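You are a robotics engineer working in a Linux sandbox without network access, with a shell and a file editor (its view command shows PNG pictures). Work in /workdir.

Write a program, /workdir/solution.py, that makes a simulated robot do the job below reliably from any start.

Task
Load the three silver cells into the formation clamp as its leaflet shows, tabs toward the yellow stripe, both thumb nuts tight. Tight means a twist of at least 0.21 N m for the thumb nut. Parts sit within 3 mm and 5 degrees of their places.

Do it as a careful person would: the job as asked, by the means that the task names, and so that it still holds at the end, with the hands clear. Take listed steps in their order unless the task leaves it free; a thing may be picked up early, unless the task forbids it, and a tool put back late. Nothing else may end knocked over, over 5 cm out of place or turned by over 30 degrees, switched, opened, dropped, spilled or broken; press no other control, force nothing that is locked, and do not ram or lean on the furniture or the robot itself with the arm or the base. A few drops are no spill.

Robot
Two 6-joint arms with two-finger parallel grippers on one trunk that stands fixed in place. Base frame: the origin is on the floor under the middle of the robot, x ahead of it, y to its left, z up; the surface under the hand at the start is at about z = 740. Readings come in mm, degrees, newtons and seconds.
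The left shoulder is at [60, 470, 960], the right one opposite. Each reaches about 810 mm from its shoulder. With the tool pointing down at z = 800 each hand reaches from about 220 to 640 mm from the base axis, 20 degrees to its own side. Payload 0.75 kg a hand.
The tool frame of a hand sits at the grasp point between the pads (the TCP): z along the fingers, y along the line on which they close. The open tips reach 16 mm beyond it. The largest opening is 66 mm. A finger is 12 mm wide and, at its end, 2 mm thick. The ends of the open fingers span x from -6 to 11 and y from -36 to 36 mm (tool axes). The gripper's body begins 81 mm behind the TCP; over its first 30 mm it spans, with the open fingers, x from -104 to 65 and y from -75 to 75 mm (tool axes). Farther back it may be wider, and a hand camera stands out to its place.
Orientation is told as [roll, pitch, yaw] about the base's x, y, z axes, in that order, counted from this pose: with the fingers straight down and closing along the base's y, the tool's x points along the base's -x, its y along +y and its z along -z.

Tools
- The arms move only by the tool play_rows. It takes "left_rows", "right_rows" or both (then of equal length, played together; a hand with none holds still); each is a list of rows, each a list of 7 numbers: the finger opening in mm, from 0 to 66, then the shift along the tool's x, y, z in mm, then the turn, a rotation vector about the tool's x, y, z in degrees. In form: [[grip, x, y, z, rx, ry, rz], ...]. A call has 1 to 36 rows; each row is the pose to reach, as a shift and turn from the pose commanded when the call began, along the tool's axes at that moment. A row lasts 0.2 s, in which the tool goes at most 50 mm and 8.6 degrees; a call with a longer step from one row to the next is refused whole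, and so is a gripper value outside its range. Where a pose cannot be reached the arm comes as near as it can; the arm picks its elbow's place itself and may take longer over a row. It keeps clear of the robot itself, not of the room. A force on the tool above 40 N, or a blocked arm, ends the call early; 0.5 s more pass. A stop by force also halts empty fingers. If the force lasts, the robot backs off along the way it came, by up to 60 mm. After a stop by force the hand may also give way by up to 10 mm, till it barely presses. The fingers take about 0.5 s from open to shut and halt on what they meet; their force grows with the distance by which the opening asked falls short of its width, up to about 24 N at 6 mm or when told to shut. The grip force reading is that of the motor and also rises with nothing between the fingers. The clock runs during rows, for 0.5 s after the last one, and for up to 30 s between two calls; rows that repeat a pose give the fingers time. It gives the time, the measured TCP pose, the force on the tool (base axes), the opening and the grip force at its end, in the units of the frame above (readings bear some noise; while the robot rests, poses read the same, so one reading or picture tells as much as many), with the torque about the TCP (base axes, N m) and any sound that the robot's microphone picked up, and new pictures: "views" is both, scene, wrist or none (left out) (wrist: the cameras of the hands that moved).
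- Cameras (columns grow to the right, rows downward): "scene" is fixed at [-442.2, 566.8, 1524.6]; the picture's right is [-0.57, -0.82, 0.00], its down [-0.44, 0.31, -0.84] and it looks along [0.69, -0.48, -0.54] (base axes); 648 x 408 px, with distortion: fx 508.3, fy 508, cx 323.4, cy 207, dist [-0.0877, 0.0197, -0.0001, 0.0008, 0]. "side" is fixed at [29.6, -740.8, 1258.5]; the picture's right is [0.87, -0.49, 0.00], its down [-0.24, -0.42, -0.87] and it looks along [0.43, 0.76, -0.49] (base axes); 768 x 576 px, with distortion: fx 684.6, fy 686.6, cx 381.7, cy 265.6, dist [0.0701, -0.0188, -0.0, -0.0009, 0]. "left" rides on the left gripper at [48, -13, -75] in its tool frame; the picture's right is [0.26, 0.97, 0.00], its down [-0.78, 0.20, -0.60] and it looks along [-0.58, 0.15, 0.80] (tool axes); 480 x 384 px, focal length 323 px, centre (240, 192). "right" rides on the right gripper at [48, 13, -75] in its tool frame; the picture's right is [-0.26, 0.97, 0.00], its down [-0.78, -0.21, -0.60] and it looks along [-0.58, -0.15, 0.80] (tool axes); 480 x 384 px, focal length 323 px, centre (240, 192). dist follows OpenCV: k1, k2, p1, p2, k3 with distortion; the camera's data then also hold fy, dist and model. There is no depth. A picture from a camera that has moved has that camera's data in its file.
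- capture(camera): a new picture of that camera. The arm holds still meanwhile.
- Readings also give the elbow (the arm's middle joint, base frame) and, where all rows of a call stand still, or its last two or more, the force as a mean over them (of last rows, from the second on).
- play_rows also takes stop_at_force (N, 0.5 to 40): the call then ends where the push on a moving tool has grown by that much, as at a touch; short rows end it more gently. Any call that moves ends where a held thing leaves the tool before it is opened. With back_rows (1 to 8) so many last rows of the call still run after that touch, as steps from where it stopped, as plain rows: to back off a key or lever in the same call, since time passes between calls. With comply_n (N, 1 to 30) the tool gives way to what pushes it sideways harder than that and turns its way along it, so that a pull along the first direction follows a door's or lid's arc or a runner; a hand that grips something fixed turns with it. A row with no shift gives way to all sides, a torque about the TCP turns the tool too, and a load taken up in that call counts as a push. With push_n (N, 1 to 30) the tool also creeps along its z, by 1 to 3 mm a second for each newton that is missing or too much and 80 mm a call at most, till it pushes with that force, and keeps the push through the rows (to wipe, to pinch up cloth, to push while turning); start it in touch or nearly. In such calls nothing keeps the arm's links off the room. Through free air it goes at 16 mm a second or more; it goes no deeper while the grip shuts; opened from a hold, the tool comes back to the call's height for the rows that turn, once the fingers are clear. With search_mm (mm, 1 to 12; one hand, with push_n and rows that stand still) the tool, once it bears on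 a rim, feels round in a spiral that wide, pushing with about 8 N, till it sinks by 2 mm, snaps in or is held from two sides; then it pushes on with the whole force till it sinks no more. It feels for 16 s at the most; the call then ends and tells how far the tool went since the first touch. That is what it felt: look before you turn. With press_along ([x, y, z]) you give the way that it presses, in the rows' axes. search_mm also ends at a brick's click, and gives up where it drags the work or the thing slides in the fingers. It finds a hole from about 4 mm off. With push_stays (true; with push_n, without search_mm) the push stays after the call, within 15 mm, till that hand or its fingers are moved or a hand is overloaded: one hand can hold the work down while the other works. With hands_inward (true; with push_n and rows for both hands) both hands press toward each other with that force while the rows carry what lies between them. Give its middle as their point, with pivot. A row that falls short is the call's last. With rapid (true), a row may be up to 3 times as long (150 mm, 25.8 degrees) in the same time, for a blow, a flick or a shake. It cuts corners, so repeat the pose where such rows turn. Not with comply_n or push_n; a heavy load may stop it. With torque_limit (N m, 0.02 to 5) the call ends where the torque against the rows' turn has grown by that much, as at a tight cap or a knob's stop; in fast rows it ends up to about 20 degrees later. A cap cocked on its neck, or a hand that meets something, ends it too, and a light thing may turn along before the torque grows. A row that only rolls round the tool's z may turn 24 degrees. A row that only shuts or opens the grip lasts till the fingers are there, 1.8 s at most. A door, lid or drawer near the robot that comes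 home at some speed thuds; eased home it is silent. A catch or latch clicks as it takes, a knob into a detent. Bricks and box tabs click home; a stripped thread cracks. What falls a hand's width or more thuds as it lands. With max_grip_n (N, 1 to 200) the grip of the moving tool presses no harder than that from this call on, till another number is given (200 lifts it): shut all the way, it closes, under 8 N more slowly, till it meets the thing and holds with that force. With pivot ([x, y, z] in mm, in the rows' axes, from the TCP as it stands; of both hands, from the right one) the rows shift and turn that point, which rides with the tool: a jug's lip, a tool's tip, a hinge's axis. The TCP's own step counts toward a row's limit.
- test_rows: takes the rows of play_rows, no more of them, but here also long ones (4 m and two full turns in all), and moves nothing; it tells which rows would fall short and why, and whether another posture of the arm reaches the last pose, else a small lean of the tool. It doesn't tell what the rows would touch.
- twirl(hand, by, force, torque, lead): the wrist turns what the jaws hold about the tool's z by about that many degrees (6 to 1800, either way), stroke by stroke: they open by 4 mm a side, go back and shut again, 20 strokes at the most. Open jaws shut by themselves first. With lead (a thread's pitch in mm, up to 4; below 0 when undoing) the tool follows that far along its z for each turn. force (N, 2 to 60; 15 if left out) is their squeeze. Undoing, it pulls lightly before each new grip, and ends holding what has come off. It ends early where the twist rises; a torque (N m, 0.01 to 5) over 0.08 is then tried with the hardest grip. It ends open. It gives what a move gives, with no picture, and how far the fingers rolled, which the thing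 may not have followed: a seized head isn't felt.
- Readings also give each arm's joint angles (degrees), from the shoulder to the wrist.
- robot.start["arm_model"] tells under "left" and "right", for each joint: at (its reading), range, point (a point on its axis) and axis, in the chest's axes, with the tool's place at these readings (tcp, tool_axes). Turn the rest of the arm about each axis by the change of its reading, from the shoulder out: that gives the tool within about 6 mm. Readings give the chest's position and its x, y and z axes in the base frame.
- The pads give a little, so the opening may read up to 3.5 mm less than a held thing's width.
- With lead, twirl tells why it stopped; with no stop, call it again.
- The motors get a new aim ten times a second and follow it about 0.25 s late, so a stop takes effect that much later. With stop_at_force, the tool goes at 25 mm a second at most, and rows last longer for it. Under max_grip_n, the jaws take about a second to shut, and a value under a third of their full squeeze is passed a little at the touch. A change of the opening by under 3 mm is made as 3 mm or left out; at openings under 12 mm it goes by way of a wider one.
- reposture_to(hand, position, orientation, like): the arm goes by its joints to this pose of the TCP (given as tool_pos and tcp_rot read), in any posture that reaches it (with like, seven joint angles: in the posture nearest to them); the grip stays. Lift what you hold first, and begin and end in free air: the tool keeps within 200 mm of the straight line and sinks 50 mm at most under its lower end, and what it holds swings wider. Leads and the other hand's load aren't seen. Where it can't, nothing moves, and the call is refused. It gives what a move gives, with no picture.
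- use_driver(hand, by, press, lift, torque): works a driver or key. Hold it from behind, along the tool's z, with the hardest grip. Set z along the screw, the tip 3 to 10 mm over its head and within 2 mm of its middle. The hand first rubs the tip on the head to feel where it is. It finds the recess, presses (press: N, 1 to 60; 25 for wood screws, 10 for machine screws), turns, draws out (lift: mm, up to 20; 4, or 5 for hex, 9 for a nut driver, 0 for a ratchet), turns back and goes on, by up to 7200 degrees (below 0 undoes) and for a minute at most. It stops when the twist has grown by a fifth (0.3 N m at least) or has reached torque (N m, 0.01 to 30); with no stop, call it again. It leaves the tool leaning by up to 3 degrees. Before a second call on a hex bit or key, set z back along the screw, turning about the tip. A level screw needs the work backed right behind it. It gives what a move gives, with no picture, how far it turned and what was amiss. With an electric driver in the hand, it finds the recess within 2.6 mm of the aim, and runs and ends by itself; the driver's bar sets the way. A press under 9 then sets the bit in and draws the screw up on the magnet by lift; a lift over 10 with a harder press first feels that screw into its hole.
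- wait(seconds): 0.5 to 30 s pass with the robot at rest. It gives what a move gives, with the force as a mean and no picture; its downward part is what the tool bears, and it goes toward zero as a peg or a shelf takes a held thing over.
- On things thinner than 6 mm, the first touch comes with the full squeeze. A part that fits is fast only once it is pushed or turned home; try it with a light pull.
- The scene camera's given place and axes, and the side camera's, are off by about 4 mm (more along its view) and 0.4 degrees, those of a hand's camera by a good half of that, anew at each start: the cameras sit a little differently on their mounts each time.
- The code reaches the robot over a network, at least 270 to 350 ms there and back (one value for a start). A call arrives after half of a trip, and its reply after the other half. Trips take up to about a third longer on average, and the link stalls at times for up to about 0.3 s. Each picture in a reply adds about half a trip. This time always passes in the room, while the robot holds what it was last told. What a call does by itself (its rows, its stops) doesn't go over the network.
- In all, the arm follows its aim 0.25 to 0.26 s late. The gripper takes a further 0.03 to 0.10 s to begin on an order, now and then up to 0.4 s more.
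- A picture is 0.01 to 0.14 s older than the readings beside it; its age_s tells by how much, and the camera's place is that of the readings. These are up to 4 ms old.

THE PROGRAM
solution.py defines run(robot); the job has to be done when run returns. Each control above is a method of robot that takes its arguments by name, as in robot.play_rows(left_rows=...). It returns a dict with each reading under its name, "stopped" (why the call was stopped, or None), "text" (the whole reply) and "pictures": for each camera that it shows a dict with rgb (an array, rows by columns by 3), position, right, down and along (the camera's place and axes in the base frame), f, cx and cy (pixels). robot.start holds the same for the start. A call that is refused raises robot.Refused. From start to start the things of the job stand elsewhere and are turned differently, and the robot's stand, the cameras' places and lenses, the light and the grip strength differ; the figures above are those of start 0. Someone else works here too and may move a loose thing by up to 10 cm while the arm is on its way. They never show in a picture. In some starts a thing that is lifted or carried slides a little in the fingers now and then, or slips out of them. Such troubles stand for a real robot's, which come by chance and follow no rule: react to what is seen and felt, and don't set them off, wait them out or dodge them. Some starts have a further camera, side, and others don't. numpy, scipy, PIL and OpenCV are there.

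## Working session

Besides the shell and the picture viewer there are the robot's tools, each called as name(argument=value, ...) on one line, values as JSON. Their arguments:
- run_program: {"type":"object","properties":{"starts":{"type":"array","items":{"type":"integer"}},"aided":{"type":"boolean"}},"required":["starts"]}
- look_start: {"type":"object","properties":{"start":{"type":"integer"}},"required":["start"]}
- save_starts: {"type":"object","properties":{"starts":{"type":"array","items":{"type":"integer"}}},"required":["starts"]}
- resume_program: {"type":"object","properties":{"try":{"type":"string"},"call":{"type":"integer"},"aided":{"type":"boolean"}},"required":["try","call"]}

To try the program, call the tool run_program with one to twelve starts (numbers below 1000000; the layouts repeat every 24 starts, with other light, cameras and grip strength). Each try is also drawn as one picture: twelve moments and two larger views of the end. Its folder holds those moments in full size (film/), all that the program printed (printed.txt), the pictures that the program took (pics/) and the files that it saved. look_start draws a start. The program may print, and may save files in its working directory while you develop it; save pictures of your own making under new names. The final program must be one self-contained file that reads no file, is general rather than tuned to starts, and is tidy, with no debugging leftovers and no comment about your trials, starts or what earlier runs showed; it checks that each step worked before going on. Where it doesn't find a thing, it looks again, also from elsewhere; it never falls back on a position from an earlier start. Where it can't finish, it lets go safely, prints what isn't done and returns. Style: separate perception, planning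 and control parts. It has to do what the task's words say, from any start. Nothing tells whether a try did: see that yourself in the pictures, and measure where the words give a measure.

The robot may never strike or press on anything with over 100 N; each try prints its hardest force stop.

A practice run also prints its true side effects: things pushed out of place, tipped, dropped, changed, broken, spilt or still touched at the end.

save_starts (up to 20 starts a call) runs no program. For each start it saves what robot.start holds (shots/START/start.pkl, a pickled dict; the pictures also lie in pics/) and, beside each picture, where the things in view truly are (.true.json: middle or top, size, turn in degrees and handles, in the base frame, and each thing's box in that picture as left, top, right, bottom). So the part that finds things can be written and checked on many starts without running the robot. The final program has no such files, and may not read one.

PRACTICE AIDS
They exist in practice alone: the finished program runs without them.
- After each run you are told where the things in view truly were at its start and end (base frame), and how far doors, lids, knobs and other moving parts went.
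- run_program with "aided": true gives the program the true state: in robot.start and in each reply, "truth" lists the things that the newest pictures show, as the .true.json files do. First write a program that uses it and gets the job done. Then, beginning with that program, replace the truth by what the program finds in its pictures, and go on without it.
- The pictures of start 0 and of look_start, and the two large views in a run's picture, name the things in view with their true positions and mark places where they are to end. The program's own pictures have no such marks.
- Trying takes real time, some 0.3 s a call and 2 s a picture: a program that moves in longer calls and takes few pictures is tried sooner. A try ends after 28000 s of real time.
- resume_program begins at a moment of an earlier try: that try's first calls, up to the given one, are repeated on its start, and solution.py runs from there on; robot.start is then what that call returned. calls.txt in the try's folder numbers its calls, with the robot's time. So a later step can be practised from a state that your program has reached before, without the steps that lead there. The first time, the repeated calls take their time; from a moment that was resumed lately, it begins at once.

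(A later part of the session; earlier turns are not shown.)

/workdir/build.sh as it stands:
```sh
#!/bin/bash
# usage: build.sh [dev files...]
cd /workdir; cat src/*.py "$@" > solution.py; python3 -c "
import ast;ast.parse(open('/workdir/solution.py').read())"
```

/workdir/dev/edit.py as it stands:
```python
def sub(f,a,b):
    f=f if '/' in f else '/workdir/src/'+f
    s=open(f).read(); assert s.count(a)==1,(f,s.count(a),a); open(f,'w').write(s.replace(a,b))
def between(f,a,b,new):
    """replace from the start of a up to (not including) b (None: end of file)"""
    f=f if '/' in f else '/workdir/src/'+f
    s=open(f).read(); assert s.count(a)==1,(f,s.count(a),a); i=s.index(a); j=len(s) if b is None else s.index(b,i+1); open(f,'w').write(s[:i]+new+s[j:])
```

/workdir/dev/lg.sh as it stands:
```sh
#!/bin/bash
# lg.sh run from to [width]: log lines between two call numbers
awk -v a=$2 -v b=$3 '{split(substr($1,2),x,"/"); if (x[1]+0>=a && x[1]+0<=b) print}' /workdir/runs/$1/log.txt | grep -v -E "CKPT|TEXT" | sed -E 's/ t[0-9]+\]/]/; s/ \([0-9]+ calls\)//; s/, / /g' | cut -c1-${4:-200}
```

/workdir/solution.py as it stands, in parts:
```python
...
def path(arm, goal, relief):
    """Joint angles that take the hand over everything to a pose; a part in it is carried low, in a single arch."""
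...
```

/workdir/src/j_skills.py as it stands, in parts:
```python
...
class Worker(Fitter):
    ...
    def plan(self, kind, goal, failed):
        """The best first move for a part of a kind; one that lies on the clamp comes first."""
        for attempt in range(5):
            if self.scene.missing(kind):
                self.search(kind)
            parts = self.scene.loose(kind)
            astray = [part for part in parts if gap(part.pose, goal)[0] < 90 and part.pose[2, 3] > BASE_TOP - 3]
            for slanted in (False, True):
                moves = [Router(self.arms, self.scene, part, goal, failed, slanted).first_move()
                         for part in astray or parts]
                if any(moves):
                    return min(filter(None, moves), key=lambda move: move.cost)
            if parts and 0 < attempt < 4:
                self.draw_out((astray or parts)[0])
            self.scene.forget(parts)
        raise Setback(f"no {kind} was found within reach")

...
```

resume_program(try="042_start119", call=422)

```text
start 119: the program ran to its end; ended at 1156 s after 75 calls; force stops 0; side effects: none; picture: runs/043_start119/film.png
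truly, at the start (base frame, mm): cell carrier middle [306.0, 136.0, 754.0], turned 89.0 degrees; bare pouch cell middle [346.0, -305.0, 758.0], turned -90.0 degrees; cell carrier middle [427.0, 166.0, 754.0], turned 75.0 degrees; bare pouch cell middle [454.0, -305.0, 758.0], turned -90.0 degrees; cell carrier middle [573.0, 85.0, 754.0], turned -90.0 degrees; bare pouch cell middle [562.0, -305.0, 758.0], turned -90.0 degrees; pressure plate middle [585.0, -130.0, 752.0], turned -90.0 degrees; die spring middle [301.0, -89.0, 760.0], turned 179.0 degrees; die spring middle [387.0, -429.0, 760.0], turned 126.0 degrees; bridge bar middle [340.0, -130.0, 752.0], turned -90.0 degrees; thumb nut middle [552.0, -389.0, 755.0], turned -72.0 degrees; thumb nut middle [629.0, -526.0, 747.0], turned -73.0 degrees; clamp base middle [471.0, -130.0, 800.0], turned -90.0 degrees; clamp kit board middle [465.0, -130.0, 748.0], turned -90.0 degrees; knurled nut middle [592.0, 350.0, 795.0], turned -90.0 degrees; keeper plate middle [610.0, 350.0, 784.0], turned -90.0 degrees
truly, at the end (base frame, mm): cell carrier middle [474.0, -128.0, 769.0], turned -90.0 degrees; bare pouch cell middle [468.0, -129.0, 785.0], turned -90.0 degrees; cell carrier middle [474.0, -129.0, 781.0], turned -90.0 degrees; bare pouch cell middle [468.0, -128.0, 797.0], turned -90.0 degrees; cell carrier middle [475.0, -128.0, 793.0], turned -90.0 degrees; bare pouch cell middle [468.0, -127.0, 773.0], turned -90.0 degrees; pressure plate middle [474.0, -128.0, 804.0], turned -90.0 degrees; die spring middle [486.0, -59.0, 820.0], turned 131.0 degrees; die spring middle [487.0, -198.0, 820.0], turned -107.0 degrees; bridge bar middle [487.0, -129.0, 837.0], turned -90.0 degrees; thumb nut middle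 [553.0, -388.0, 755.0], turned -72.0 degrees; thumb nut middle [629.0, -526.0, 747.0], turned -73.0 degrees; work t-shirt middle [484.0, -594.0, 786.0], its own corners (two of the hem, then the upper outer ends) [[442.0, -691.0, 742.0], [460.0, -660.0, 741.0], [523.0, -691.0, 770.0], [510.0, -689.0, 744.0]], the middle of its top edge [506.0, -535.0, 819.0], 12% lying open; knurled nut middle [592.0, 350.0, 795.0], turned -90.0 degrees; stop bar middle [643.0, 350.0, 836.0], turned -90.0 degrees; keeper plate middle [610.0, 350.0, 784.0], turned -90.0 degrees
something slipped out of the right hand; trying again
cpu 36
```

```bash
cd /workdir; dev/lg.sh 043_start119 0 60 200; ls runs/043_start119
```

```text
[1/0] set_grip (38,) -> 38.1 f=0.1
[2/0] glide [-0.3 0.7 -2.3] [-0.0 0.3 0.2]
[3/1] look r (-38 -1 159) corr -0.2 -0.3 0.4 boa 73/74 bas 124/169 pla 120/123 spr 46/48 car 6/17 | bas(0.8 -0.2 -0.0 y-0.1 t0.1) pla(1.0 0.5 51.4 y0.0 t0.1) spr(0.7 70.5 59.8 y149.9 t0.2)
[3/1] discover 0.9s 
[5/2] look r (-219 18 141) corr -0.4 -0.0 0.3 boa 81/100 bas 137/203 pla 141/163 spr 56/60 spr 27/27 car 29/66 | bas(0.6 -0.1 -0.1 y-0.2 t0.1) pla(1.3 0.6 51.4 y-0.0 t0.1) spr(1.6 -69.9 59.8 y89.9 t0.
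[7/3] look r (-210 -36 140) corr -0.2 -0.2 0.0 boa 67/81 bas 91/174 pla 69/78 spr 46/60 car 30/39 | bas(0.8 -0.0 -0.0 y-0.2 t0.1) pla(1.2 0.6 51.4 y-0.0 t0.1) spr(0.8 70.5 59.8 y149.7 t0.2) car(-0.5 0
[9/4] look r (-165 -74 135) corr -0.1 0.1 -0.2 boa 101/103 bas 83/111 pla 25/30 car 18/39 | bas(0.8 -0.2 0.0 y-0.2 t0.1)
[9/4] discover 0.8s bar(-74.7 -0.4 0.0 y179.9 t0.0) 187/342
[11/5] look r (-148 18 137) corr 0.1 -0.2 0.2 boa 50/50 bas 89/119 pla 116/123 spr 34/34 car 14/43 | bas(0.6 -0.2 0.0 y-0.3 t0.2) pla(1.4 0.7 51.4 y-0.0 t0.2) spr(1.7 -70.0 59.8 y89.9 t0.1)
[13/6] look r (-140 -40 140) corr 0.1 -0.2 -0.1 boa 74/74 bas 201/277 pla 98/107 spr 56/60 car 22/38 | bas(0.7 -0.2 0.1 y-0.2 t0.2) pla(1.5 0.5 51.3 y-0.0 t0.2) spr(0.9 70.5 59.8 y149.7 t0.1)
[15/7] look r (-92 -74 138) corr -0.2 -0.2 0.1 boa 66/66 bas 194/291 pla 96/101 spr 59/59 spr 23/25 car 43/56 | bas(0.8 -0.4 0.1 y-0.1 t0.1) pla(1.1 0.3 51.4 y-0.1 t0.2) spr(1.2 -69.5 59.9 y90.0 t0.0)
[15/7] discover 0.8s bar(-74.6 -0.6 0.1 y179.9 t0.0) 200/420
[16/7] set_grip (0,) -> 0.0 f=25.9
[18/8] look r (-75 -2 34) corr -0.4 -0.2 -0.1 bas 100/143 pla 8/21 bar 74/103 | bas(1.0 -0.4 0.1 y-0.1 t0.1)
[19/8] glide [0.7 1.2 0.3] [0.1 -0.2 -0.1]
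[19/8] align True [0.7 1.2 2.3] [0.1 -0.2 -0.1]
[22/8] sink [-0.4 0.2 4.9] [0.1 0.0 0.1] z=9.0 F=[-5.7 -6.3 12.4]
[23/8] wipe (array([-32.88924173  11.97070502   0.        ]) 5) tips [-100.0 11.8 9.4] F=[7.1 3.5 0.2]
[25/8] glide [-0.4 -1.3 -2.1] [-0.5 0.1 0.0]
[26/8] set_grip (66.0,) -> 65.6 f=0.1
[29/9] look r (-148 18 139) corr 0.4 -0.3 0.6 boa 67/67 bas 171/255 pla 169/182 spr 60/60 spr 59/60 car 45/72 | bas(0.9 -0.2 0.0 y-0.3 t0.2) pla(1.5 0.5 51.4 y-0.1 t0.3) spr(1.4 -69.8 59.9 y90.0 t0.1)
[31/10] look r (-139 -38 140) corr -0.1 -0.1 0.0 boa 98/98 bas 234/292 pla 125/137 spr 51/60 car 20/46 | bas(1.1 -0.1 0.1 y-0.1 t0.2) pla(1.5 0.4 51.4 y-0.1 t0.3) spr(1.2 70.6 59.8 y149.8 t0.1)
[33/11] look r (-93 -75 139) corr 0.2 -0.3 0.3 boa 115/116 bas 219/310 pla 124/130 spr 59/59 spr 54/59 car 46/71 | bas(1.0 -0.4 0.1 y0.0 t0.2) pla(1.3 0.3 51.4 y-0.1 t0.3) spr(1.5 -69.7 60.0 y90.2 t0.
[33/11] discover 0.7s bar(-94.4 9.1 -0.0 y178.2 t0.0) 466/530
[33/11] plan === bar right grip(0 20 4.5) lean 12 skew 0 cost 5.4 final True (-94.4 9.1 -0.0 y178.2 t0.0) -> (0.8 -0.2 85.2 y179.9 t0.0)
[36/12] look r (-96 -12 45) corr -0.0 -0.6 -0.1 boa 16/16 bas 43/47 car 6/22 bar 53/109 | bas(0.9 -0.4 0.1 y0.0 t0.2)
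[37/12] glide [0.5 0.7 -0.2] [0.2 -0.1 0.1]
[38/13] look r (-95 -9 16) corr -0.2 0.0 -0.5 bas 33/37 bar 60/109 | bas(0.9 -0.4 0.2 y0.0 t0.2)
[39/13] align True [0.8 -0.8 -0.4] [0.2 1.4 -0.1]
[40/13] glide [-0.6 1.6 -0.5] [0.2 -0.0 0.2]
[41/13] sink [-0.2 -0.6 -0.6] [-0.3 -0.2 -0.2] z=4.4 F=[-0.5 -1.6 2.3]
[42/13] set_grip (0 200) -> 23.0 f=33.1
[43/13] glide [-1.3 -0.0 -2.3] [-0.1 0.4 0.1]
[44/14]   held 65/86 change [-2.7 -0.2 1.8] [1.3 0.9 -0.2] open 23.0
[44/14] look r (-95 -7 30) corr 0.1 -0.2 0.1 bas 38/46 car 5/20 bar 65/86 | bas(0.8 -0.4 0.2 y0.0 t0.2) bar(-94.4 9.9 26.6 y178.5 t1.0)
[45/14] STOPPED play_rows stopped in row 5 (right hand): the held thing left the tool; the commanded pose is now the measured one
[45/14] !!! SETBACK something slipped out of the right hand
[46/14] set_grip (np.float64(38.0),) -> 38.1 f=0.1
[47/14] glide [-0.8 -1.0 -2.3] [-0.2 0.2 -0.2]
[48/15] look r (-68 -13 142) corr -0.0 -0.3 0.1 boa 72/73 bas 108/159 pla 70/70 car 13/20 | bas(0.7 -0.1 0.2 y-0.1 t0.2) pla(0.9 0.7 51.5 y-0.2 t0.3)
[48/15] discover 0.8s bar(-92.3 1.8 -0.0 y-2.5 t0.0) 101/129
[48/15] recover !!! recovered
[48/15] plan === bar right grip(0 -20 4.5) lean 12 skew 0 cost 3.9 final True (-92.3 1.8 -0.0 y-2.5 t0.0) -> (0.7 -0.1 85.2 y-0.1 t0.0)
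[50/16] look r (-95 -17 45) corr -0.3 0.0 -0.2 bas 41/45 car 8/23 bar 65/111 | bas(0.8 -0.1 0.2 y-0.1 t0.1)
[51/16] glide [0.1 -0.5 -0.2] [-0.0 0.1 -0.1]
[52/17] look r (-93 -18 15) corr 0.0 -0.2 -0.7 bas 35/36 bar 69/107 | bas(0.6 -0.1 0.2 y-0.1 t0.1)
[53/17] align True [0.4 -0.9 -1.3] [1.9 1.2 -0.1]
[54/17] glide [0.1 0.4 -0.3] [-0.2 0.0 0.4]
[56/17] sink [0.6 0.6 -0.7] [0.1 -0.3 -0.0] z=5.3 F=[1.7 1.2 4.3]
[57/17] set_grip (0 200) -> 23.0 f=33.5
[58/17] glide [-1.3 -0.6 -1.3] [-0.3 0.5 0.1]
[59/18]   held 70/92 change [-5.7 -0.0 2.3] [0.3 2.5 0.1] open 23.0
[59/18] look r (-93 -12 32) corr -0.3 0.0 0.2 bas 40/49 car 5/22 bar 70/92 | bas(0.6 -0.1 0.2 y-0.1 t0.1) bar(-92.0 1.9 27.2 y-1.9 t1.5)
calls.pkl
calls.txt
ck_0415.bin
film
film.png
fine.txt
log.txt
ov_001.jpg
ov_002.jpg
ov_003.jpg
ov_004.jpg
ov_005.jpg
ov_006.jpg
ov_007.jpg
ov_008.jpg
ov_009.jpg
ov_010.jpg
ov_011.jpg
ov_012.jpg
ov_013.jpg
ov_014.jpg
ov_015.jpg
ov_016.jpg
ov_017.jpg
ov_018.jpg
ov_019.jpg
ov_020.jpg
ov_021.jpg
ov_022.jpg
ov_023.jpg
pics
printed.txt
solution.py
```

```bash
cd /workdir && python3 - <<'E'
import sys; sys.path.insert(0,'dev')
from edit import *
sub('j_skills.py','''        """The best first move for a part of a kind; one that lies on the clamp comes first."""
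        for attempt in range(5):''','''        """The best first move for a part of a kind; one that lies on the clamp comes first.

        A part that no grasp fits is looked at again, and then drawn into the open.
        """
        for misses in range(5):''')
sub('j_skills.py','0 < attempt < 4','0 < misses < 4')
E
./build.sh dev/devlog.py && timeout 250 python3 dev/smoke.py 36 | tail -3;  timeout 300 python3 dev/smoke.py 44 1 0.02 | tail -5; ./build.sh; rm -rf bak/s14; cp -r src bak/s14; awk 'length>120' solution.py | wc -l; grep -n -E "open\(|pickle|dlog" solution.py; md5sum solution.py; wc -l solution.py
```

```text
Done: the three cells are loaded and both thumb nuts are tight.
cpu 29
sim 1541 s, real 25 s
something slipped out of the right hand; trying again
the right arm was stopped: force; trying again
Done: the three cells are loaded and both thumb nuts are tight.
cpu 39
sim 2377 s, real 35 s
0
fe17baf7bcc923f05a6a072e570228f1  solution.py
2655 solution.py
```

run_program(starts=[120,121,122,123,124,125,126,127,128,129,130,131])

```text
start 120: the program ran to its end; ended at 1917 s after 878 calls; force stops 0; side effects: none; picture: runs/044_start120/film.png
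truly, at the start (base frame, mm): cell carrier middle [357.0, 185.0, 754.0], turned -90.0 degrees; bare pouch cell middle [346.0, -205.0, 758.0], turned -90.0 degrees; cell carrier middle [466.0, 249.0, 754.0], turned 103.0 degrees; bare pouch cell middle [454.0, -205.0, 758.0], turned -90.0 degrees; cell carrier middle [573.0, 185.0, 754.0], turned -90.0 degrees; bare pouch cell middle [562.0, -205.0, 758.0], turned -90.0 degrees; pressure plate middle [585.0, -30.0, 752.0], turned -90.0 degrees; die spring middle [275.0, -63.0, 749.0], turned 88.0 degrees; die spring middle [402.0, -417.0, 752.0], turned -169.0 degrees; bridge bar middle [340.0, -30.0, 752.0], turned -90.0 degrees; thumb nut middle [517.0, -357.0, 751.0], turned 28.0 degrees; thumb nut middle [629.0, -287.0, 755.0], turned 179.0 degrees; clamp base middle [471.0, -30.0, 800.0], turned -90.0 degrees; clamp kit board middle [465.0, -30.0, 748.0], turned -90.0 degrees; work t-shirt middle [484.0, -494.0, 786.0], its own corners (two of the hem, then the upper outer ends) [[442.0, -591.0, 742.0], [460.0, -560.0, 741.0], [523.0, -591.0, 770.0], [510.0, -589.0, 744.0]], the middle of its top edge [506.0, -435.0, 819.0], 12% lying open
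truly, at the end (base frame, mm): cell carrier middle [471.0, -29.0, 793.0], turned -88.0 degrees; bare pouch cell middle [465.0, -28.0, 797.0], turned -88.0 degrees; cell carrier middle [471.0, -28.0, 781.0], turned -89.0 degrees; bare pouch cell middle [465.0, -28.0, 785.0], turned -89.0 degrees; cell carrier middle [471.0, -29.0, 769.0], turned -88.0 degrees; bare pouch cell middle [465.0, -29.0, 773.0], turned -88.0 degrees; pressure plate middle [471.0, -28.0, 803.0], turned -89.0 degrees; die spring middle [481.0, 42.0, 820.0], turned -114.0 degrees; die spring middle [485.0, -98.0, 820.0], turned -145.0 degrees; bridge bar middle [483.0, -28.0, 836.0], turned -88.0 degrees; thumb nut middle [485.0, -98.0, 847.0], turned 9.0 degrees; thumb nut middle [481.0, 42.0, 847.0], turned 180.0 degrees; work t-shirt middle [484.0, -494.0, 786.0], its own corners (two of the hem, then the upper outer ends) [[442.0, -591.0, 742.0], [460.0, -560.0, 741.0], [523.0, -591.0, 770.0], [510.0, -589.0, 744.0]], the middle of its top edge [506.0, -435.0, 819.0], 12% lying open; knurled nut middle [592.0, 450.0, 795.0], turned -90.0 degrees; keeper plate middle [610.0, 450.0, 784.0], turned -90.0 degrees; stop bar middle [643.0, 450.0, 836.0], turned -90.0 degrees
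Done: the three cells are loaded and both thumb nuts are tight.

start 121: the program ran to its end; ended at 1959 s after 912 calls; force stops 0; side effects: none; picture: runs/044_start121/film.png
truly, at the start (base frame, mm): cell carrier middle [392.0, 147.0, 754.0], turned 117.0 degrees; bare pouch cell middle [396.0, -305.0, 758.0], turned -90.0 degrees; cell carrier middle [515.0, 85.0, 754.0], turned -90.0 degrees; bare pouch cell middle [504.0, -305.0, 758.0], turned -90.0 degrees; cell carrier middle [623.0, 85.0, 754.0], turned -90.0 degrees; bare pouch cell middle [612.0, -305.0, 758.0], turned -90.0 degrees; pressure plate middle [635.0, -130.0, 752.0], turned -90.0 degrees; die spring middle [346.0, -425.0, 760.0], turned -170.0 degrees; die spring middle [449.0, -220.0, 760.0], turned -71.0 degrees; bridge bar middle [371.0, -111.0, 752.0], turned -124.0 degrees; thumb nut middle [606.0, -389.0, 755.0], turned -4.0 degrees; thumb nut middle [455.0, -443.0, 755.0], turned 4.0 degrees; clamp base middle [521.0, -130.0, 800.0], turned -90.0 degrees; clamp kit board middle [515.0, -130.0, 748.0], turned -90.0 degrees
truly, at the end (base frame, mm): cell carrier middle [522.0, -129.0, 769.0], turned -90.0 degrees; bare pouch cell middle [515.0, -129.0, 773.0], turned -90.0 degrees; cell carrier middle [523.0, -129.0, 780.0], turned -90.0 degrees; bare pouch cell middle [516.0, -130.0, 784.0], turned -90.0 degrees; cell carrier middle [524.0, -129.0, 792.0], turned -90.0 degrees; bare pouch cell middle [517.0, -129.0, 796.0], turned -90.0 degrees; pressure plate middle [523.0, -129.0, 802.0], turned -90.0 degrees; die spring middle [535.0, -59.0, 819.0], turned 136.0 degrees; die spring middle [536.0, -199.0, 818.0], turned -117.0 degrees; bridge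 bar middle [536.0, -129.0, 835.0], turned 90.0 degrees; thumb nut middle [535.0, -199.0, 846.0], turned -69.0 degrees; thumb nut middle [535.0, -59.0, 847.0], turned 144.0 degrees; work t-shirt middle [534.0, -593.0, 786.0], its own corners (two of the hem, then the upper outer ends) [[492.0, -690.0, 742.0], [510.0, -660.0, 741.0], [574.0, -691.0, 770.0], [560.0, -689.0, 744.0]], the middle of its top edge [556.0, -535.0, 819.0], 12% lying open; keeper plate middle [659.0, 350.0, 784.0], turned -90.0 degrees; clamp base middle [521.0, -129.0, 800.0], turned -90.0 degrees; stop bar middle [693.0, 350.0, 836.0], turned -90.0 degrees
something slipped out of the left hand; trying again
the carrier is not down on the stack; trying again
something slipped out of the right hand; trying again
Done: the three cells are loaded and both thumb nuts are tight.

start 122: the program ran to its end; ended at 1859 s after 845 calls; force stops 0; side effects: none; picture: runs/044_start122/film.png
truly, at the start (base frame, mm): cell carrier middle [294.0, 161.0, 754.0], turned -97.0 degrees; bare pouch cell middle [346.0, -305.0, 758.0], turned -90.0 degrees; cell carrier middle [465.0, 85.0, 754.0], turned -90.0 degrees; bare pouch cell middle [454.0, -305.0, 758.0], turned -90.0 degrees; cell carrier middle [573.0, 85.0, 754.0], turned -90.0 degrees; bare pouch cell middle [562.0, -305.0, 758.0], turned -90.0 degrees; pressure plate middle [585.0, -130.0, 752.0], turned -90.0 degrees; die spring middle [283.0, -411.0, 752.0], turned -71.0 degrees; die spring middle [397.0, -503.0, 752.0], turned -127.0 degrees; bridge bar middle [345.0, -150.0, 752.0], turned 81.0 degrees; thumb nut middle [456.0, -408.0, 755.0], turned -152.0 degrees; thumb nut middle [614.0, -397.0,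 755.0], turned -73.0 degrees; clamp base middle [471.0, -130.0, 800.0], turned -90.0 degrees; clamp kit board middle [465.0, -130.0, 748.0], turned -90.0 degrees; work t-shirt middle [484.0, -594.0, 786.0], its own corners (two of the hem, then the upper outer ends) [[442.0, -691.0, 742.0], [460.0, -660.0, 741.0], [523.0, -691.0, 770.0], [510.0, -689.0, 744.0]], the middle of its top edge [506.0, -535.0, 819.0], 12% lying open; knurled nut middle [592.0, 350.0, 795.0], turned -90.0 degrees
truly, at the end (base frame, mm): cell carrier middle [473.0, -131.0, 769.0], turned -90.0 degrees; bare pouch cell middle [467.0, -129.0, 784.0], turned -90.0 degrees; cell carrier middle [474.0, -130.0, 780.0], turned -90.0 degrees; bare pouch cell middle [467.0, -131.0, 796.0], turned -90.0 degrees; cell carrier middle [473.0, -131.0, 792.0], turned -90.0 degrees; bare pouch cell middle [465.0, -131.0, 773.0], turned -90.0 degrees; pressure plate middle [473.0, -130.0, 802.0], turned -90.0 degrees; die spring middle [486.0, -60.0, 819.0], turned -140.0 degrees; die spring middle [486.0, -200.0, 819.0], turned -77.0 degrees; bridge bar middle [486.0, -130.0, 835.0], turned 90.0 degrees; thumb nut middle [485.0, -60.0, 847.0], turned -28.0 degrees; thumb nut middle [485.0, -200.0, 846.0], turned 22.0 degrees; work t-shirt middle [484.0, -594.0, 786.0], its own corners (two of the hem, then the upper outer ends) [[442.0, -691.0, 742.0], [460.0, -660.0, 741.0], [523.0, -691.0, 770.0], [510.0, -689.0, 744.0]], the middle of its top edge [506.0, -535.0, 819.0], 12% lying open; knurled nut middle [592.0, 350.0, 795.0], turned -90.0 degrees; stop bar middle [643.0, 350.0, 836.0], turned -90.0 degrees; keeper plate middle [610.0, 350.0, 784.0], turned -90.0 degrees
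Done: the three cells are loaded and both thumb nuts are tight.

start 123: the program ran to its end; ended at 1875 s after 868 calls; force stops 1, the hardest at 40 N; side effects: none; picture: runs/044_start123/film.png
truly, at the start (base frame, mm): cell carrier middle [357.0, 185.0, 754.0], turned -90.0 degrees; bare pouch cell middle [346.0, -205.0, 758.0], turned -90.0 degrees; cell carrier middle [465.0, 185.0, 754.0], turned -90.0 degrees; bare pouch cell middle [454.0, -205.0, 758.0], turned -90.0 degrees; cell carrier middle [573.0, 185.0, 754.0], turned -90.0 degrees; bare pouch cell middle [562.0, -205.0, 758.0], turned -90.0 degrees; pressure plate middle [585.0, -30.0, 752.0], turned -90.0 degrees; die spring middle [282.0, -219.0, 752.0], turned 85.0 degrees; die spring middle [475.0, -360.0, 752.0], turned 4.0 degrees; bridge bar middle [290.0, -9.0, 750.0], turned -90.0 degrees; thumb nut middle [398.0, -331.0, 755.0], turned -12.0 degrees; thumb nut middle [520.0, -295.0, 755.0], turned 173.0 degrees; clamp base middle [471.0, -30.0, 800.0], turned -90.0 degrees; clamp kit board middle [465.0, -30.0, 748.0], turned -90.0 degrees; work t-shirt middle [484.0, -494.0, 786.0], its own corners (two of the hem, then the upper outer ends) [[442.0, -591.0, 742.0], [460.0, -560.0, 741.0], [523.0, -591.0, 770.0], [510.0, -589.0, 744.0]], the middle of its top edge [506.0, -435.0, 819.0], 12% lying open
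truly, at the end (base frame, mm): cell carrier middle [475.0, -30.0, 792.0], turned -90.0 degrees; bare pouch cell middle [468.0, -30.0, 797.0], turned -90.0 degrees; cell carrier middle [475.0, -30.0, 780.0], turned -90.0 degrees; bare pouch cell middle [469.0, -31.0, 772.0], turned -90.0 degrees; cell carrier middle [475.0, -30.0, 768.0], turned -90.0 degrees; bare pouch cell middle [469.0, -30.0, 785.0], turned -90.0 degrees; pressure plate middle [475.0, -30.0, 803.0], turned -90.0 degrees; die spring middle [486.0, 41.0, 819.0], turned 151.0 degrees; die spring middle [486.0, -100.0, 819.0], turned 95.0 degrees; bridge bar middle [487.0, -30.0, 836.0], turned -90.0 degrees; thumb nut middle [486.0, -100.0, 846.0], turned -6.0 degrees; thumb nut middle [486.0, 40.0, 847.0], turned -17.0 degrees; work t-shirt middle [484.0, -494.0, 786.0], its own corners (two of the hem, then the upper outer ends) [[442.0, -591.0, 742.0], [460.0, -560.0, 741.0], [523.0, -591.0, 770.0], [510.0, -589.0, 744.0]], the middle of its top edge [506.0, -435.0, 819.0], 12% lying open; knurled nut middle [592.0, 450.0, 795.0], turned -90.0 degrees; keeper plate middle [610.0, 450.0, 784.0], turned -90.0 degrees; stop bar middle [643.0, 450.0, 836.0], turned -90.0 degrees
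the plate is not where it was; trying again
Done: the three cells are loaded and both thumb nuts are tight.

start 124: the program ran to its end; ended at 1913 s after 859 calls; force stops 0; side effects: none; picture: runs/044_start124/film.png
truly, at the start (base frame, mm): cell carrier middle [357.0, 135.0, 754.0], turned -90.0 degrees; bare pouch cell middle [346.0, -255.0, 758.0], turned -90.0 degrees; cell carrier middle [465.0, 135.0, 754.0], turned -90.0 degrees; bare pouch cell middle [454.0, -255.0, 758.0], turned -90.0 degrees; cell carrier middle [595.0, 207.0, 754.0], turned 88.0 degrees; bare pouch cell middle [562.0, -255.0, 758.0], turned -90.0 degrees; pressure plate middle [585.0, -80.0, 752.0], turned -90.0 degrees; die spring middle [280.0, -227.0, 752.0], turned 79.0 degrees; die spring middle [634.0, -280.0, 760.0], turned 3.0 degrees; bridge bar middle [382.0, -99.0, 752.0], turned -90.0 degrees; thumb nut middle [545.0, -413.0, 748.0], turned 6.0 degrees; thumb nut middle [543.0, -347.0, 755.0], turned 148.0 degrees; clamp base middle [471.0, -80.0, 800.0], turned -90.0 degrees; clamp kit board middle [465.0, -80.0, 748.0], turned -90.0 degrees; work t-shirt middle [484.0, -543.0, 786.0], its own corners (two of the hem, then the upper outer ends) [[442.0, -640.0, 742.0], [460.0, -610.0, 741.0], [524.0, -641.0, 770.0], [510.0, -639.0, 744.0]], the middle of its top edge [506.0, -485.0, 819.0], 12% lying open
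truly, at the end (base frame, mm): cell carrier middle [475.0, -79.0, 769.0], turned -90.0 degrees; bare pouch cell middle [469.0, -79.0, 773.0], turned -90.0 degrees; cell carrier middle [475.0, -78.0, 792.0], turned -90.0 degrees; bare pouch cell middle [468.0, -78.0, 784.0], turned -90.0 degrees; cell carrier middle [474.0, -78.0, 780.0], turned -91.0 degrees; bare pouch cell middle [469.0, -78.0, 796.0], turned -90.0 degrees; pressure plate middle [475.0, -78.0, 802.0], turned -90.0 degrees; die spring middle [487.0, -8.0, 819.0], turned -6.0 degrees; die spring middle [487.0, -148.0, 819.0], turned 7.0 degrees; bridge bar middle [487.0, -78.0, 835.0], turned -90.0 degrees; thumb nut middle [486.0, -8.0, 847.0], turned -154.0 degrees; thumb nut middle [486.0, -148.0, 846.0], turned -154.0 degrees; work t-shirt middle [484.0, -543.0, 786.0], its own corners (two of the hem, then the upper outer ends) [[442.0, -640.0, 742.0], [460.0, -610.0, 741.0], [524.0, -641.0, 770.0], [510.0, -639.0, 744.0]], the middle of its top edge [506.0, -485.0, 819.0], 12% lying open; knurled nut middle [592.0, 400.0, 795.0], turned -90.0 degrees; stop bar middle [643.0, 400.0, 836.0], turned -90.0 degrees; keeper plate middle [609.0, 400.0, 784.0], turned -90.0 degrees
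Done: the three cells are loaded and both thumb nuts are tight.

start 125: the program ran to its end; ended at 2074 s after 923 calls; force stops 0; side effects: none; picture: runs/044_start125/film.png
truly, at the start (base frame, mm): cell carrier middle [357.0, 185.0, 754.0], turned -90.0 degrees; bare pouch cell middle [346.0, -205.0, 758.0], turned -90.0 degrees; cell carrier middle [465.0, 185.0, 754.0], turned -90.0 degrees; bare pouch cell middle [454.0, -205.0, 758.0], turned -90.0 degrees; cell carrier middle [573.0, 185.0, 754.0], turned -90.0 degrees; bare pouch cell middle [562.0, -205.0, 758.0], turned -90.0 degrees; pressure plate middle [585.0, -30.0, 752.0], turned -90.0 degrees; die spring middle [308.0, -328.0, 760.0], turned 113.0 degrees; die spring middle [585.0, -379.0, 752.0], turned -132.0 degrees; bridge bar middle [305.0, -37.0, 752.0], turned -76.0 degrees; thumb nut middle [442.0, -314.0, 755.0], turned -142.0 degrees; thumb nut middle [641.0, -256.0, 752.0], turned -26.0 degrees; clamp base middle [471.0, -30.0, 800.0], turned -90.0 degrees; clamp kit board middle [465.0, -30.0, 748.0], turned -90.0 degrees; work t-shirt middle [484.0, -494.0, 786.0], its own corners (two of the hem, then the upper outer ends) [[442.0, -591.0, 742.0], [460.0, -560.0, 741.0], [523.0, -591.0, 770.0], [510.0, -589.0, 744.0]], the middle of its top edge [506.0, -435.0, 819.0], 12% lying open
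truly, at the end (base frame, mm): cell carrier middle [474.0, -31.0, 792.0], turned -90.0 degrees; bare pouch cell middle [468.0, -31.0, 784.0], turned -90.0 degrees; cell carrier middle [474.0, -31.0, 780.0], turned -90.0 degrees; bare pouch cell middle [468.0, -31.0, 796.0], turned -90.0 degrees; cell carrier middle [474.0, -31.0, 769.0], turned -90.0 degrees; bare pouch cell middle [468.0, -31.0, 773.0], turned -90.0 degrees; pressure plate middle [474.0, -30.0, 802.0], turned -90.0 degrees; die spring middle [486.0, 39.0, 819.0], turned -28.0 degrees; die spring middle [486.0, -101.0, 818.0], turned -11.0 degrees; bridge bar middle [486.0, -30.0, 835.0], turned 90.0 degrees; thumb nut middle [486.0, 39.0, 847.0], turned 0.0 degrees; thumb nut middle [485.0, -101.0, 846.0], turned -175.0 degrees; work t-shirt middle [484.0, -494.0, 786.0], its own corners (two of the hem, then the upper outer ends) [[442.0, -591.0, 742.0], [460.0, -560.0, 741.0], [523.0, -591.0, 770.0], [510.0, -589.0, 744.0]], the middle of its top edge [506.0, -435.0, 819.0], 12% lying open; knurled nut middle [592.0, 450.0, 795.0], turned -90.0 degrees; keeper plate middle [610.0, 450.0, 784.0], turned -90.0 degrees; stop bar middle [643.0, 450.0, 836.0], turned -90.0 degrees
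Done: the three cells are loaded and both thumb nuts are tight.

start 126: the program ran to its end; ended at 1823 s after 850 calls; force stops 0; side effects: none; picture: runs/044_start126/film.png
truly, at the start (base frame, mm): cell carrier middle [296.0, 175.0, 754.0], turned -85.0 degrees; bare pouch cell middle [296.0, -255.0, 758.0], turned -90.0 degrees; cell carrier middle [415.0, 135.0, 754.0], turned -90.0 degrees; bare pouch cell middle [404.0, -255.0, 758.0], turned -90.0 degrees; cell carrier middle [553.0, 156.0, 754.0], turned -99.0 degrees; bare pouch cell middle [512.0, -255.0, 758.0], turned -90.0 degrees; pressure plate middle [535.0, -80.0, 752.0], turned -90.0 degrees; die spring middle [348.0, -82.0, 760.0], turned -31.0 degrees; die spring middle [439.0, -348.0, 760.0], turned -10.0 degrees; bridge bar middle [290.0, -80.0, 752.0], turned -90.0 degrees; thumb nut middle [306.0, -386.0, 755.0], turned 95.0 degrees; thumb nut middle [448.0, -394.0, 755.0], turned 34.0 degrees; clamp base middle [421.0, -80.0, 800.0], turned -90.0 degrees; clamp kit board middle [415.0, -80.0, 748.0], turned -90.0 degrees; clamp leaflet middle [744.0, -175.0, 873.0], turned -92.0 degrees; work t-shirt middle [434.0, -544.0, 786.0], its own corners (two of the hem, then the upper outer ends) [[392.0, -640.0, 742.0], [410.0, -610.0, 741.0], [474.0, -641.0, 770.0], [460.0, -639.0, 744.0]], the middle of its top edge [456.0, -485.0, 819.0], 12% lying open
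truly, at the end (base frame, mm): cell carrier middle [423.0, -81.0, 769.0], turned -91.0 degrees; bare pouch cell middle [417.0, -79.0, 784.0], turned -90.0 degrees; cell carrier middle [423.0, -80.0, 780.0], turned -90.0 degrees; bare pouch cell middle [415.0, -80.0, 796.0], turned -90.0 degrees; cell carrier middle [423.0, -80.0, 792.0], turned -90.0 degrees; bare pouch cell middle [417.0, -80.0, 773.0], turned -91.0 degrees; pressure plate middle [423.0, -80.0, 802.0], turned -90.0 degrees; die spring middle [435.0, -150.0, 819.0], turned -123.0 degrees; die spring middle [436.0, -10.0, 819.0], turned -45.0 degrees; bridge bar middle [435.0, -80.0, 835.0], turned -90.0 degrees; thumb nut middle [435.0, -10.0, 847.0], turned -61.0 degrees; thumb nut middle [434.0, -150.0, 846.0], turned -86.0 degrees; work t-shirt middle [434.0, -544.0, 786.0], its own corners (two of the hem, then the upper outer ends) [[392.0, -640.0, 742.0], [410.0, -610.0, 741.0], [474.0, -641.0, 770.0], [460.0, -639.0, 744.0]], the middle of its top edge [456.0, -485.0, 819.0], 12% lying open; knurled nut middle [542.0, 400.0, 795.0], turned -90.0 degrees; stop bar middle [593.0, 400.0, 836.0], turned -90.0 degrees; upper die shoe middle [587.0, 400.0, 813.0], turned -90.0 degrees
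something slipped out of the right hand; trying again
Done: the three cells are loaded and both thumb nuts are tight.

start 127: the program ran to its end; ended at 367 s after 141 calls; force stops 0; side effects: none; picture: runs/044_start127/film.png
truly, at the start (base frame, mm): cell carrier middle [328.0, 179.0, 754.0], turned -55.0 degrees; bare pouch cell middle [346.0, -255.0, 758.0], turned -90.0 degrees; cell carrier middle [465.0, 135.0, 754.0], turned -90.0 degrees; bare pouch cell middle [454.0, -255.0, 758.0], turned -90.0 degrees; cell carrier middle [581.0, 138.0, 754.0], turned 92.0 degrees; bare pouch cell middle [562.0, -255.0, 758.0], turned -90.0 degrees; pressure plate middle [585.0, -80.0, 752.0], turned -90.0 degrees; die spring middle [331.0, -389.0, 760.0], turned -62.0 degrees; die spring middle [471.0, -414.0, 752.0], turned -26.0 degrees; bridge bar middle [340.0, -80.0, 752.0], turned -90.0 degrees; thumb nut middle [625.0, -471.0, 747.0], turned -127.0 degrees; thumb nut middle [386.0, -133.0, 755.0], turned 45.0 degrees; clamp base middle [471.0, -80.0, 800.0], turned -90.0 degrees; clamp kit board middle [465.0, -80.0, 748.0], turned -90.0 degrees
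truly, at the end (base frame, mm): cell carrier middle [474.0, -79.0, 769.0], turned -90.0 degrees; bare pouch cell middle [346.0, -255.0, 758.0], turned -90.0 degrees; cell carrier middle [465.0, 135.0, 754.0], turned -90.0 degrees; bare pouch cell middle [454.0, -255.0, 758.0], turned -90.0 degrees; cell carrier middle [581.0, 139.0, 754.0], turned 92.0 degrees; bare pouch cell middle [562.0, -255.0, 758.0], turned -90.0 degrees; pressure plate middle [585.0, -80.0, 752.0], turned -90.0 degrees; die spring middle [331.0, -389.0, 760.0], turned -62.0 degrees; die spring middle [471.0, -414.0, 752.0], turned -26.0 degrees; bridge bar middle [340.0, -80.0, 752.0], turned -90.0 degrees; thumb nut middle [625.0, -471.0, 747.0], turned -127.0 degrees; thumb nut middle [386.0, -133.0, 755.0], turned 45.0 degrees; work t-shirt middle [484.0, -544.0, 786.0], its own corners (two of the hem, then the upper outer ends) [[442.0, -641.0, 742.0], [460.0, -610.0, 741.0], [523.0, -641.0, 770.0], [510.0, -639.0, 744.0]], the middle of its top edge [506.0, -485.0, 819.0], 12% lying open; knurled nut middle [592.0, 400.0, 795.0], turned -90.0 degrees; keeper plate middle [610.0, 400.0, 784.0], turned -90.0 degrees; stop bar middle [643.0, 400.0, 836.0], turned -90.0 degrees
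the cell is not where it was; trying again
Stopped: the right arm was stopped: out of reach. Not done: the cell, the carrier, the cell, the carrier, the cell, the plate, the spring, the spring, the bar, the nut, the nut, tightening the nuts.

start 128: the program ran to its end; ended at 1980 s after 877 calls; force stops 0; side effects: none; picture: runs/044_start128/film.png
truly, at the start (base frame, mm): cell carrier middle [357.0, 185.0, 754.0], turned -90.0 degrees; bare pouch cell middle [346.0, -205.0, 758.0], turned -90.0 degrees; cell carrier middle [465.0, 185.0, 754.0], turned -90.0 degrees; bare pouch cell middle [454.0, -205.0, 758.0], turned -90.0 degrees; cell carrier middle [624.0, 190.0, 754.0], turned 89.0 degrees; bare pouch cell middle [562.0, -205.0, 758.0], turned -90.0 degrees; pressure plate middle [585.0, -30.0, 752.0], turned -90.0 degrees; die spring middle [280.0, -34.0, 752.0], turned -63.0 degrees; die spring middle [655.0, -243.0, 749.0], turned -89.0 degrees; bridge bar middle [340.0, -30.0, 752.0], turned -90.0 degrees; thumb nut middle [644.0, -323.0, 750.0], turned 161.0 degrees; thumb nut middle [582.0, -338.0, 755.0], turned -155.0 degrees; clamp base middle [471.0, -30.0, 800.0], turned -90.0 degrees; clamp kit board middle [465.0, -30.0, 748.0], turned -90.0 degrees; work t-shirt middle [484.0, -494.0, 786.0], its own corners (two of the hem, then the upper outer ends) [[442.0, -591.0, 742.0], [460.0, -560.0, 741.0], [523.0, -591.0, 770.0], [510.0, -589.0, 744.0]], the middle of its top edge [506.0, -435.0, 819.0], 12% lying open
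truly, at the end (base frame, mm): cell carrier middle [476.0, -31.0, 780.0], turned -92.0 degrees; bare pouch cell middle [470.0, -31.0, 784.0], turned -92.0 degrees; cell carrier middle [476.0, -32.0, 769.0], turned -92.0 degrees; bare pouch cell middle [469.0, -32.0, 796.0], turned -92.0 degrees; cell carrier middle [476.0, -32.0, 792.0], turned -92.0 degrees; bare pouch cell middle [469.0, -32.0, 773.0], turned -91.0 degrees; pressure plate middle [476.0, -32.0, 802.0], turned -92.0 degrees; die spring middle [491.0, 38.0, 819.0], turned 15.0 degrees; die spring middle [485.0, -103.0, 819.0], turned -140.0 degrees; bridge bar middle [488.0, -32.0, 835.0], turned -92.0 degrees; thumb nut middle [485.0, -102.0, 846.0], turned 75.0 degrees; thumb nut middle [490.0, 38.0, 847.0], turned -178.0 degrees; work t-shirt middle [484.0, -494.0, 786.0], its own corners (two of the hem, then the upper outer ends) [[442.0, -591.0, 742.0], [460.0, -560.0, 741.0], [523.0, -591.0, 770.0], [510.0, -589.0, 744.0]], the middle of its top edge [506.0, -435.0, 819.0], 12% lying open; knurled nut middle [592.0, 450.0, 795.0], turned -90.0 degrees; stop bar middle [643.0, 450.0, 836.0], turned -90.0 degrees; keeper plate middle [610.0, 450.0, 784.0], turned -90.0 degrees
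the carrier is not where it was; trying again
Done: the three cells are loaded and both thumb nuts are tight.

start 129: the program ran to its end; ended at 2061 s after 925 calls; force stops 1, the hardest at 46 N; side effects: none; picture: runs/044_start129/film.png
truly, at the start (base frame, mm): cell carrier middle [404.0, 157.0, 754.0], turned -92.0 degrees; bare pouch cell middle [396.0, -305.0, 758.0], turned -90.0 degrees; cell carrier middle [515.0, 85.0, 754.0], turned -90.0 degrees; bare pouch cell middle [504.0, -305.0, 758.0], turned -90.0 degrees; cell carrier middle [623.0, 85.0, 754.0], turned -90.0 degrees; bare pouch cell middle [612.0, -305.0, 758.0], turned -90.0 degrees; pressure plate middle [635.0, -130.0, 752.0], turned -90.0 degrees; die spring middle [326.0, -381.0, 749.0], turned -89.0 degrees; die spring middle [430.0, -383.0, 760.0], turned 173.0 degrees; bridge bar middle [410.0, -155.0, 752.0], turned 88.0 degrees; thumb nut middle [534.0, -442.0, 755.0], turned -151.0 degrees; thumb nut middle [679.0, -340.0, 755.0], turned -91.0 degrees; clamp base middle [521.0, -130.0, 800.0], turned -90.0 degrees; clamp kit board middle [515.0, -130.0, 748.0], turned -90.0 degrees
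truly, at the end (base frame, mm): cell carrier middle [524.0, -129.0, 769.0], turned -90.0 degrees; bare pouch cell middle [517.0, -128.0, 773.0], turned -90.0 degrees; cell carrier middle [524.0, -129.0, 780.0], turned -90.0 degrees; bare pouch cell middle [518.0, -128.0, 784.0], turned -90.0 degrees; cell carrier middle [524.0, -129.0, 792.0], turned -90.0 degrees; bare pouch cell middle [518.0, -129.0, 796.0], turned -90.0 degrees; pressure plate middle [524.0, -128.0, 802.0], turned -90.0 degrees; die spring middle [536.0, -199.0, 819.0], turned -135.0 degrees; die spring middle [537.0, -59.0, 819.0], turned -127.0 degrees; bridge bar middle [536.0, -128.0, 835.0], turned -90.0 degrees; thumb nut middle [536.0, -59.0, 847.0], turned -1.0 degrees; thumb nut middle [535.0, -199.0, 846.0], turned 48.0 degrees; work t-shirt middle [534.0, -594.0, 786.0], its own corners (two of the hem, then the upper outer ends) [[492.0, -691.0, 742.0], [510.0, -660.0, 741.0], [573.0, -691.0, 770.0], [560.0, -689.0, 744.0]], the middle of its top edge [556.0, -535.0, 819.0], 12% lying open; knurled nut middle [642.0, 350.0, 795.0], turned -90.0 degrees; keeper plate middle [660.0, 350.0, 784.0], turned -90.0 degrees; stop bar middle [693.0, 350.0, 836.0], turned -90.0 degrees
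Done: the three cells are loaded and both thumb nuts are tight.

start 130: the program ran to its end; ended at 1898 s after 865 calls; force stops 0; side effects: none; picture: runs/044_start130/film.png
truly, at the start (base frame, mm): cell carrier middle [357.0, 185.0, 754.0], turned -90.0 degrees; bare pouch cell middle [346.0, -205.0, 758.0], turned -90.0 degrees; cell carrier middle [465.0, 185.0, 754.0], turned -90.0 degrees; bare pouch cell middle [454.0, -205.0, 758.0], turned -90.0 degrees; cell carrier middle [573.0, 185.0, 754.0], turned -90.0 degrees; bare pouch cell middle [562.0, -205.0, 758.0], turned -90.0 degrees; pressure plate middle [585.0, -30.0, 752.0], turned -90.0 degrees; die spring middle [281.0, -260.0, 752.0], turned -175.0 degrees; die spring middle [351.0, -332.0, 760.0], turned -66.0 degrees; bridge bar middle [327.0, -37.0, 752.0], turned 126.0 degrees; thumb nut middle [419.0, -356.0, 752.0], turned 178.0 degrees; thumb nut middle [534.0, -321.0, 755.0], turned 86.0 degrees; clamp base middle [471.0, -30.0, 800.0], turned -90.0 degrees; clamp kit board middle [465.0, -30.0, 748.0], turned -90.0 degrees
truly, at the end (base frame, mm): cell carrier middle [472.0, -32.0, 792.0], turned -94.0 degrees; bare pouch cell middle [464.0, -31.0, 784.0], turned -95.0 degrees; cell carrier middle [472.0, -32.0, 780.0], turned -95.0 degrees; bare pouch cell middle [465.0, -31.0, 796.0], turned -95.0 degrees; cell carrier middle [472.0, -32.0, 769.0], turned -95.0 degrees; bare pouch cell middle [466.0, -31.0, 773.0], turned -95.0 degrees; pressure plate middle [472.0, -31.0, 802.0], turned -95.0 degrees; die spring middle [478.0, -102.0, 819.0], turned 114.0 degrees; die spring middle [490.0, 37.0, 819.0], turned 20.0 degrees; bridge bar middle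 [484.0, -33.0, 835.0], turned -95.0 degrees; thumb nut middle [478.0, -102.0, 846.0], turned -106.0 degrees; thumb nut middle [490.0, 37.0, 847.0], turned 134.0 degrees; work t-shirt middle [484.0, -494.0, 786.0], its own corners (two of the hem, then the upper outer ends) [[442.0, -591.0, 742.0], [460.0, -560.0, 741.0], [523.0, -591.0, 770.0], [510.0, -589.0, 744.0]], the middle of its top edge [506.0, -435.0, 819.0], 12% lying open; knurled nut middle [592.0, 450.0, 795.0], turned -90.0 degrees; keeper plate middle [610.0, 450.0, 784.0], turned -90.0 degrees; stop bar middle [643.0, 450.0, 836.0], turned -90.0 degrees
the plate is not down on the stack; trying again
Done: the three cells are loaded and both thumb nuts are tight.

start 131: the program ran to its end; ended at 2026 s after 922 calls; force stops 0; side effects: none; picture: runs/044_start131/film.png
truly, at the start (base frame, mm): cell carrier middle [357.0, 185.0, 754.0], turned -90.0 degrees; bare pouch cell middle [346.0, -205.0, 758.0], turned -90.0 degrees; cell carrier middle [465.0, 185.0, 754.0], turned -90.0 degrees; bare pouch cell middle [454.0, -205.0, 758.0], turned -90.0 degrees; cell carrier middle [573.0, 185.0, 754.0], turned -90.0 degrees; bare pouch cell middle [562.0, -205.0, 758.0], turned -90.0 degrees; pressure plate middle [585.0, -30.0, 752.0], turned -90.0 degrees; die spring middle [335.0, -339.0, 760.0], turned -123.0 degrees; die spring middle [398.0, -117.0, 760.0], turned 74.0 degrees; bridge bar middle [340.0, -30.0, 752.0], turned -90.0 degrees; thumb nut middle [469.0, -335.0, 755.0], turned 178.0 degrees; thumb nut middle [594.0, -342.0, 755.0], turned -25.0 degrees; clamp base middle [471.0, -30.0, 800.0], turned -90.0 degrees; clamp kit board middle [465.0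, -30.0, 748.0], turned -90.0 degrees
truly, at the end (base frame, mm): cell carrier middle [476.0, -31.0, 792.0], turned -90.0 degrees; bare pouch cell middle [469.0, -31.0, 797.0], turned -90.0 degrees; cell carrier middle [476.0, -31.0, 780.0], turned -90.0 degrees; bare pouch cell middle [469.0, -32.0, 773.0], turned -90.0 degrees; cell carrier middle [476.0, -31.0, 768.0], turned -90.0 degrees; bare pouch cell middle [468.0, -31.0, 785.0], turned -90.0 degrees; pressure plate middle [476.0, -31.0, 803.0], turned -90.0 degrees; die spring middle [487.0, 40.0, 819.0], turned -151.0 degrees; die spring middle [487.0, -100.0, 819.0], turned 70.0 degrees; bridge bar middle [488.0, -31.0, 836.0], turned -90.0 degrees; thumb nut middle [487.0, -101.0, 846.0], turned -73.0 degrees; thumb nut middle [487.0, 39.0, 847.0], turned -33.0 degrees; work t-shirt middle [484.0, -494.0, 786.0], its own corners (two of the hem, then the upper outer ends) [[442.0, -591.0, 742.0], [460.0, -560.0, 741.0], [523.0, -591.0, 770.0], [510.0, -589.0, 744.0]], the middle of its top edge [506.0, -435.0, 819.0], 12% lying open
the left arm does not reach so far; trying again
the plate is not where it was; trying again
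Done: the three cells are loaded and both thumb nuts are tight.
```

```bash
cd /workdir; for d in runs/044_*; do [ -d $d/raw ] || cp -rl $d/pics $d/raw; done; ls runs/044_start127; tail -48 runs/044_start127/calls.txt | cut -c1-220; cat runs/044_start127/printed.txt; ls runs/044_start127/pics | tail -30
```

```text
calls.txt
film
film.png
pics
printed.txt
raw
solution.py
94 246.1 s capture
95 248.3 s play_rows
96 248.8 s capture
97 250.9 s play_rows
98 255.8 s play_rows
99 256.2 s capture
100 258.4 s play_rows
101 258.8 s capture
102 264.1 s play_rows
103 264.5 s capture
104 266.6 s play_rows
105 267.1 s capture
106 272.2 s play_rows
107 272.7 s capture
108 275.0 s play_rows
109 275.4 s capture
110 277.4 s play_rows
111 279.6 s play_rows
112 280.0 s capture
113 287.8 s play_rows
114 288.3 s capture
115 293.2 s play_rows
116 293.7 s capture
117 299.0 s play_rows
118 299.4 s capture
119 305.0 s play_rows
120 305.3 s capture
121 308.1 s play_rows
122 308.6 s capture
123 311.8 s play_rows
124 312.2 s capture
125 314.8 s play_rows
126 319.3 s play_rows
127 319.7 s capture
128 324.6 s play_rows
129 325.0 s capture
130 330.1 s play_rows
131 330.4 s capture
132 335.7 s play_rows
133 336.0 s capture
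134 348.4 s play_rows
135 352.3 s play_rows
136 352.7 s capture
137 356.0 s play_rows
138 358.6 s play_rows
139 359.0 s capture
140 363.0 s play_rows
141 366.3 s play_rows
the cell is not where it was; trying again
Stopped: the right arm was stopped: out of reach. Not done: the cell, the carrier, the cell, the carrier, the cell, the plate, the spring, the spring, the bar, the nut, the nut, tightening the nuts.
134_right.json
134_right.png
136_right.json
136_right.png
139_right.json
139_right.png
142_right.json
142_right.png
144_right.json
144_right.png
146_right.json
146_right.png
149_right.json
149_right.png
151_right.json
151_right.png
153_right.json
153_right.png
156_left.json
156_left.png
159_left.json
159_left.png
161_left.json
161_left.png
163_left.json
163_left.png
167_right.json
167_right.png
170_right.json
170_right.png
```

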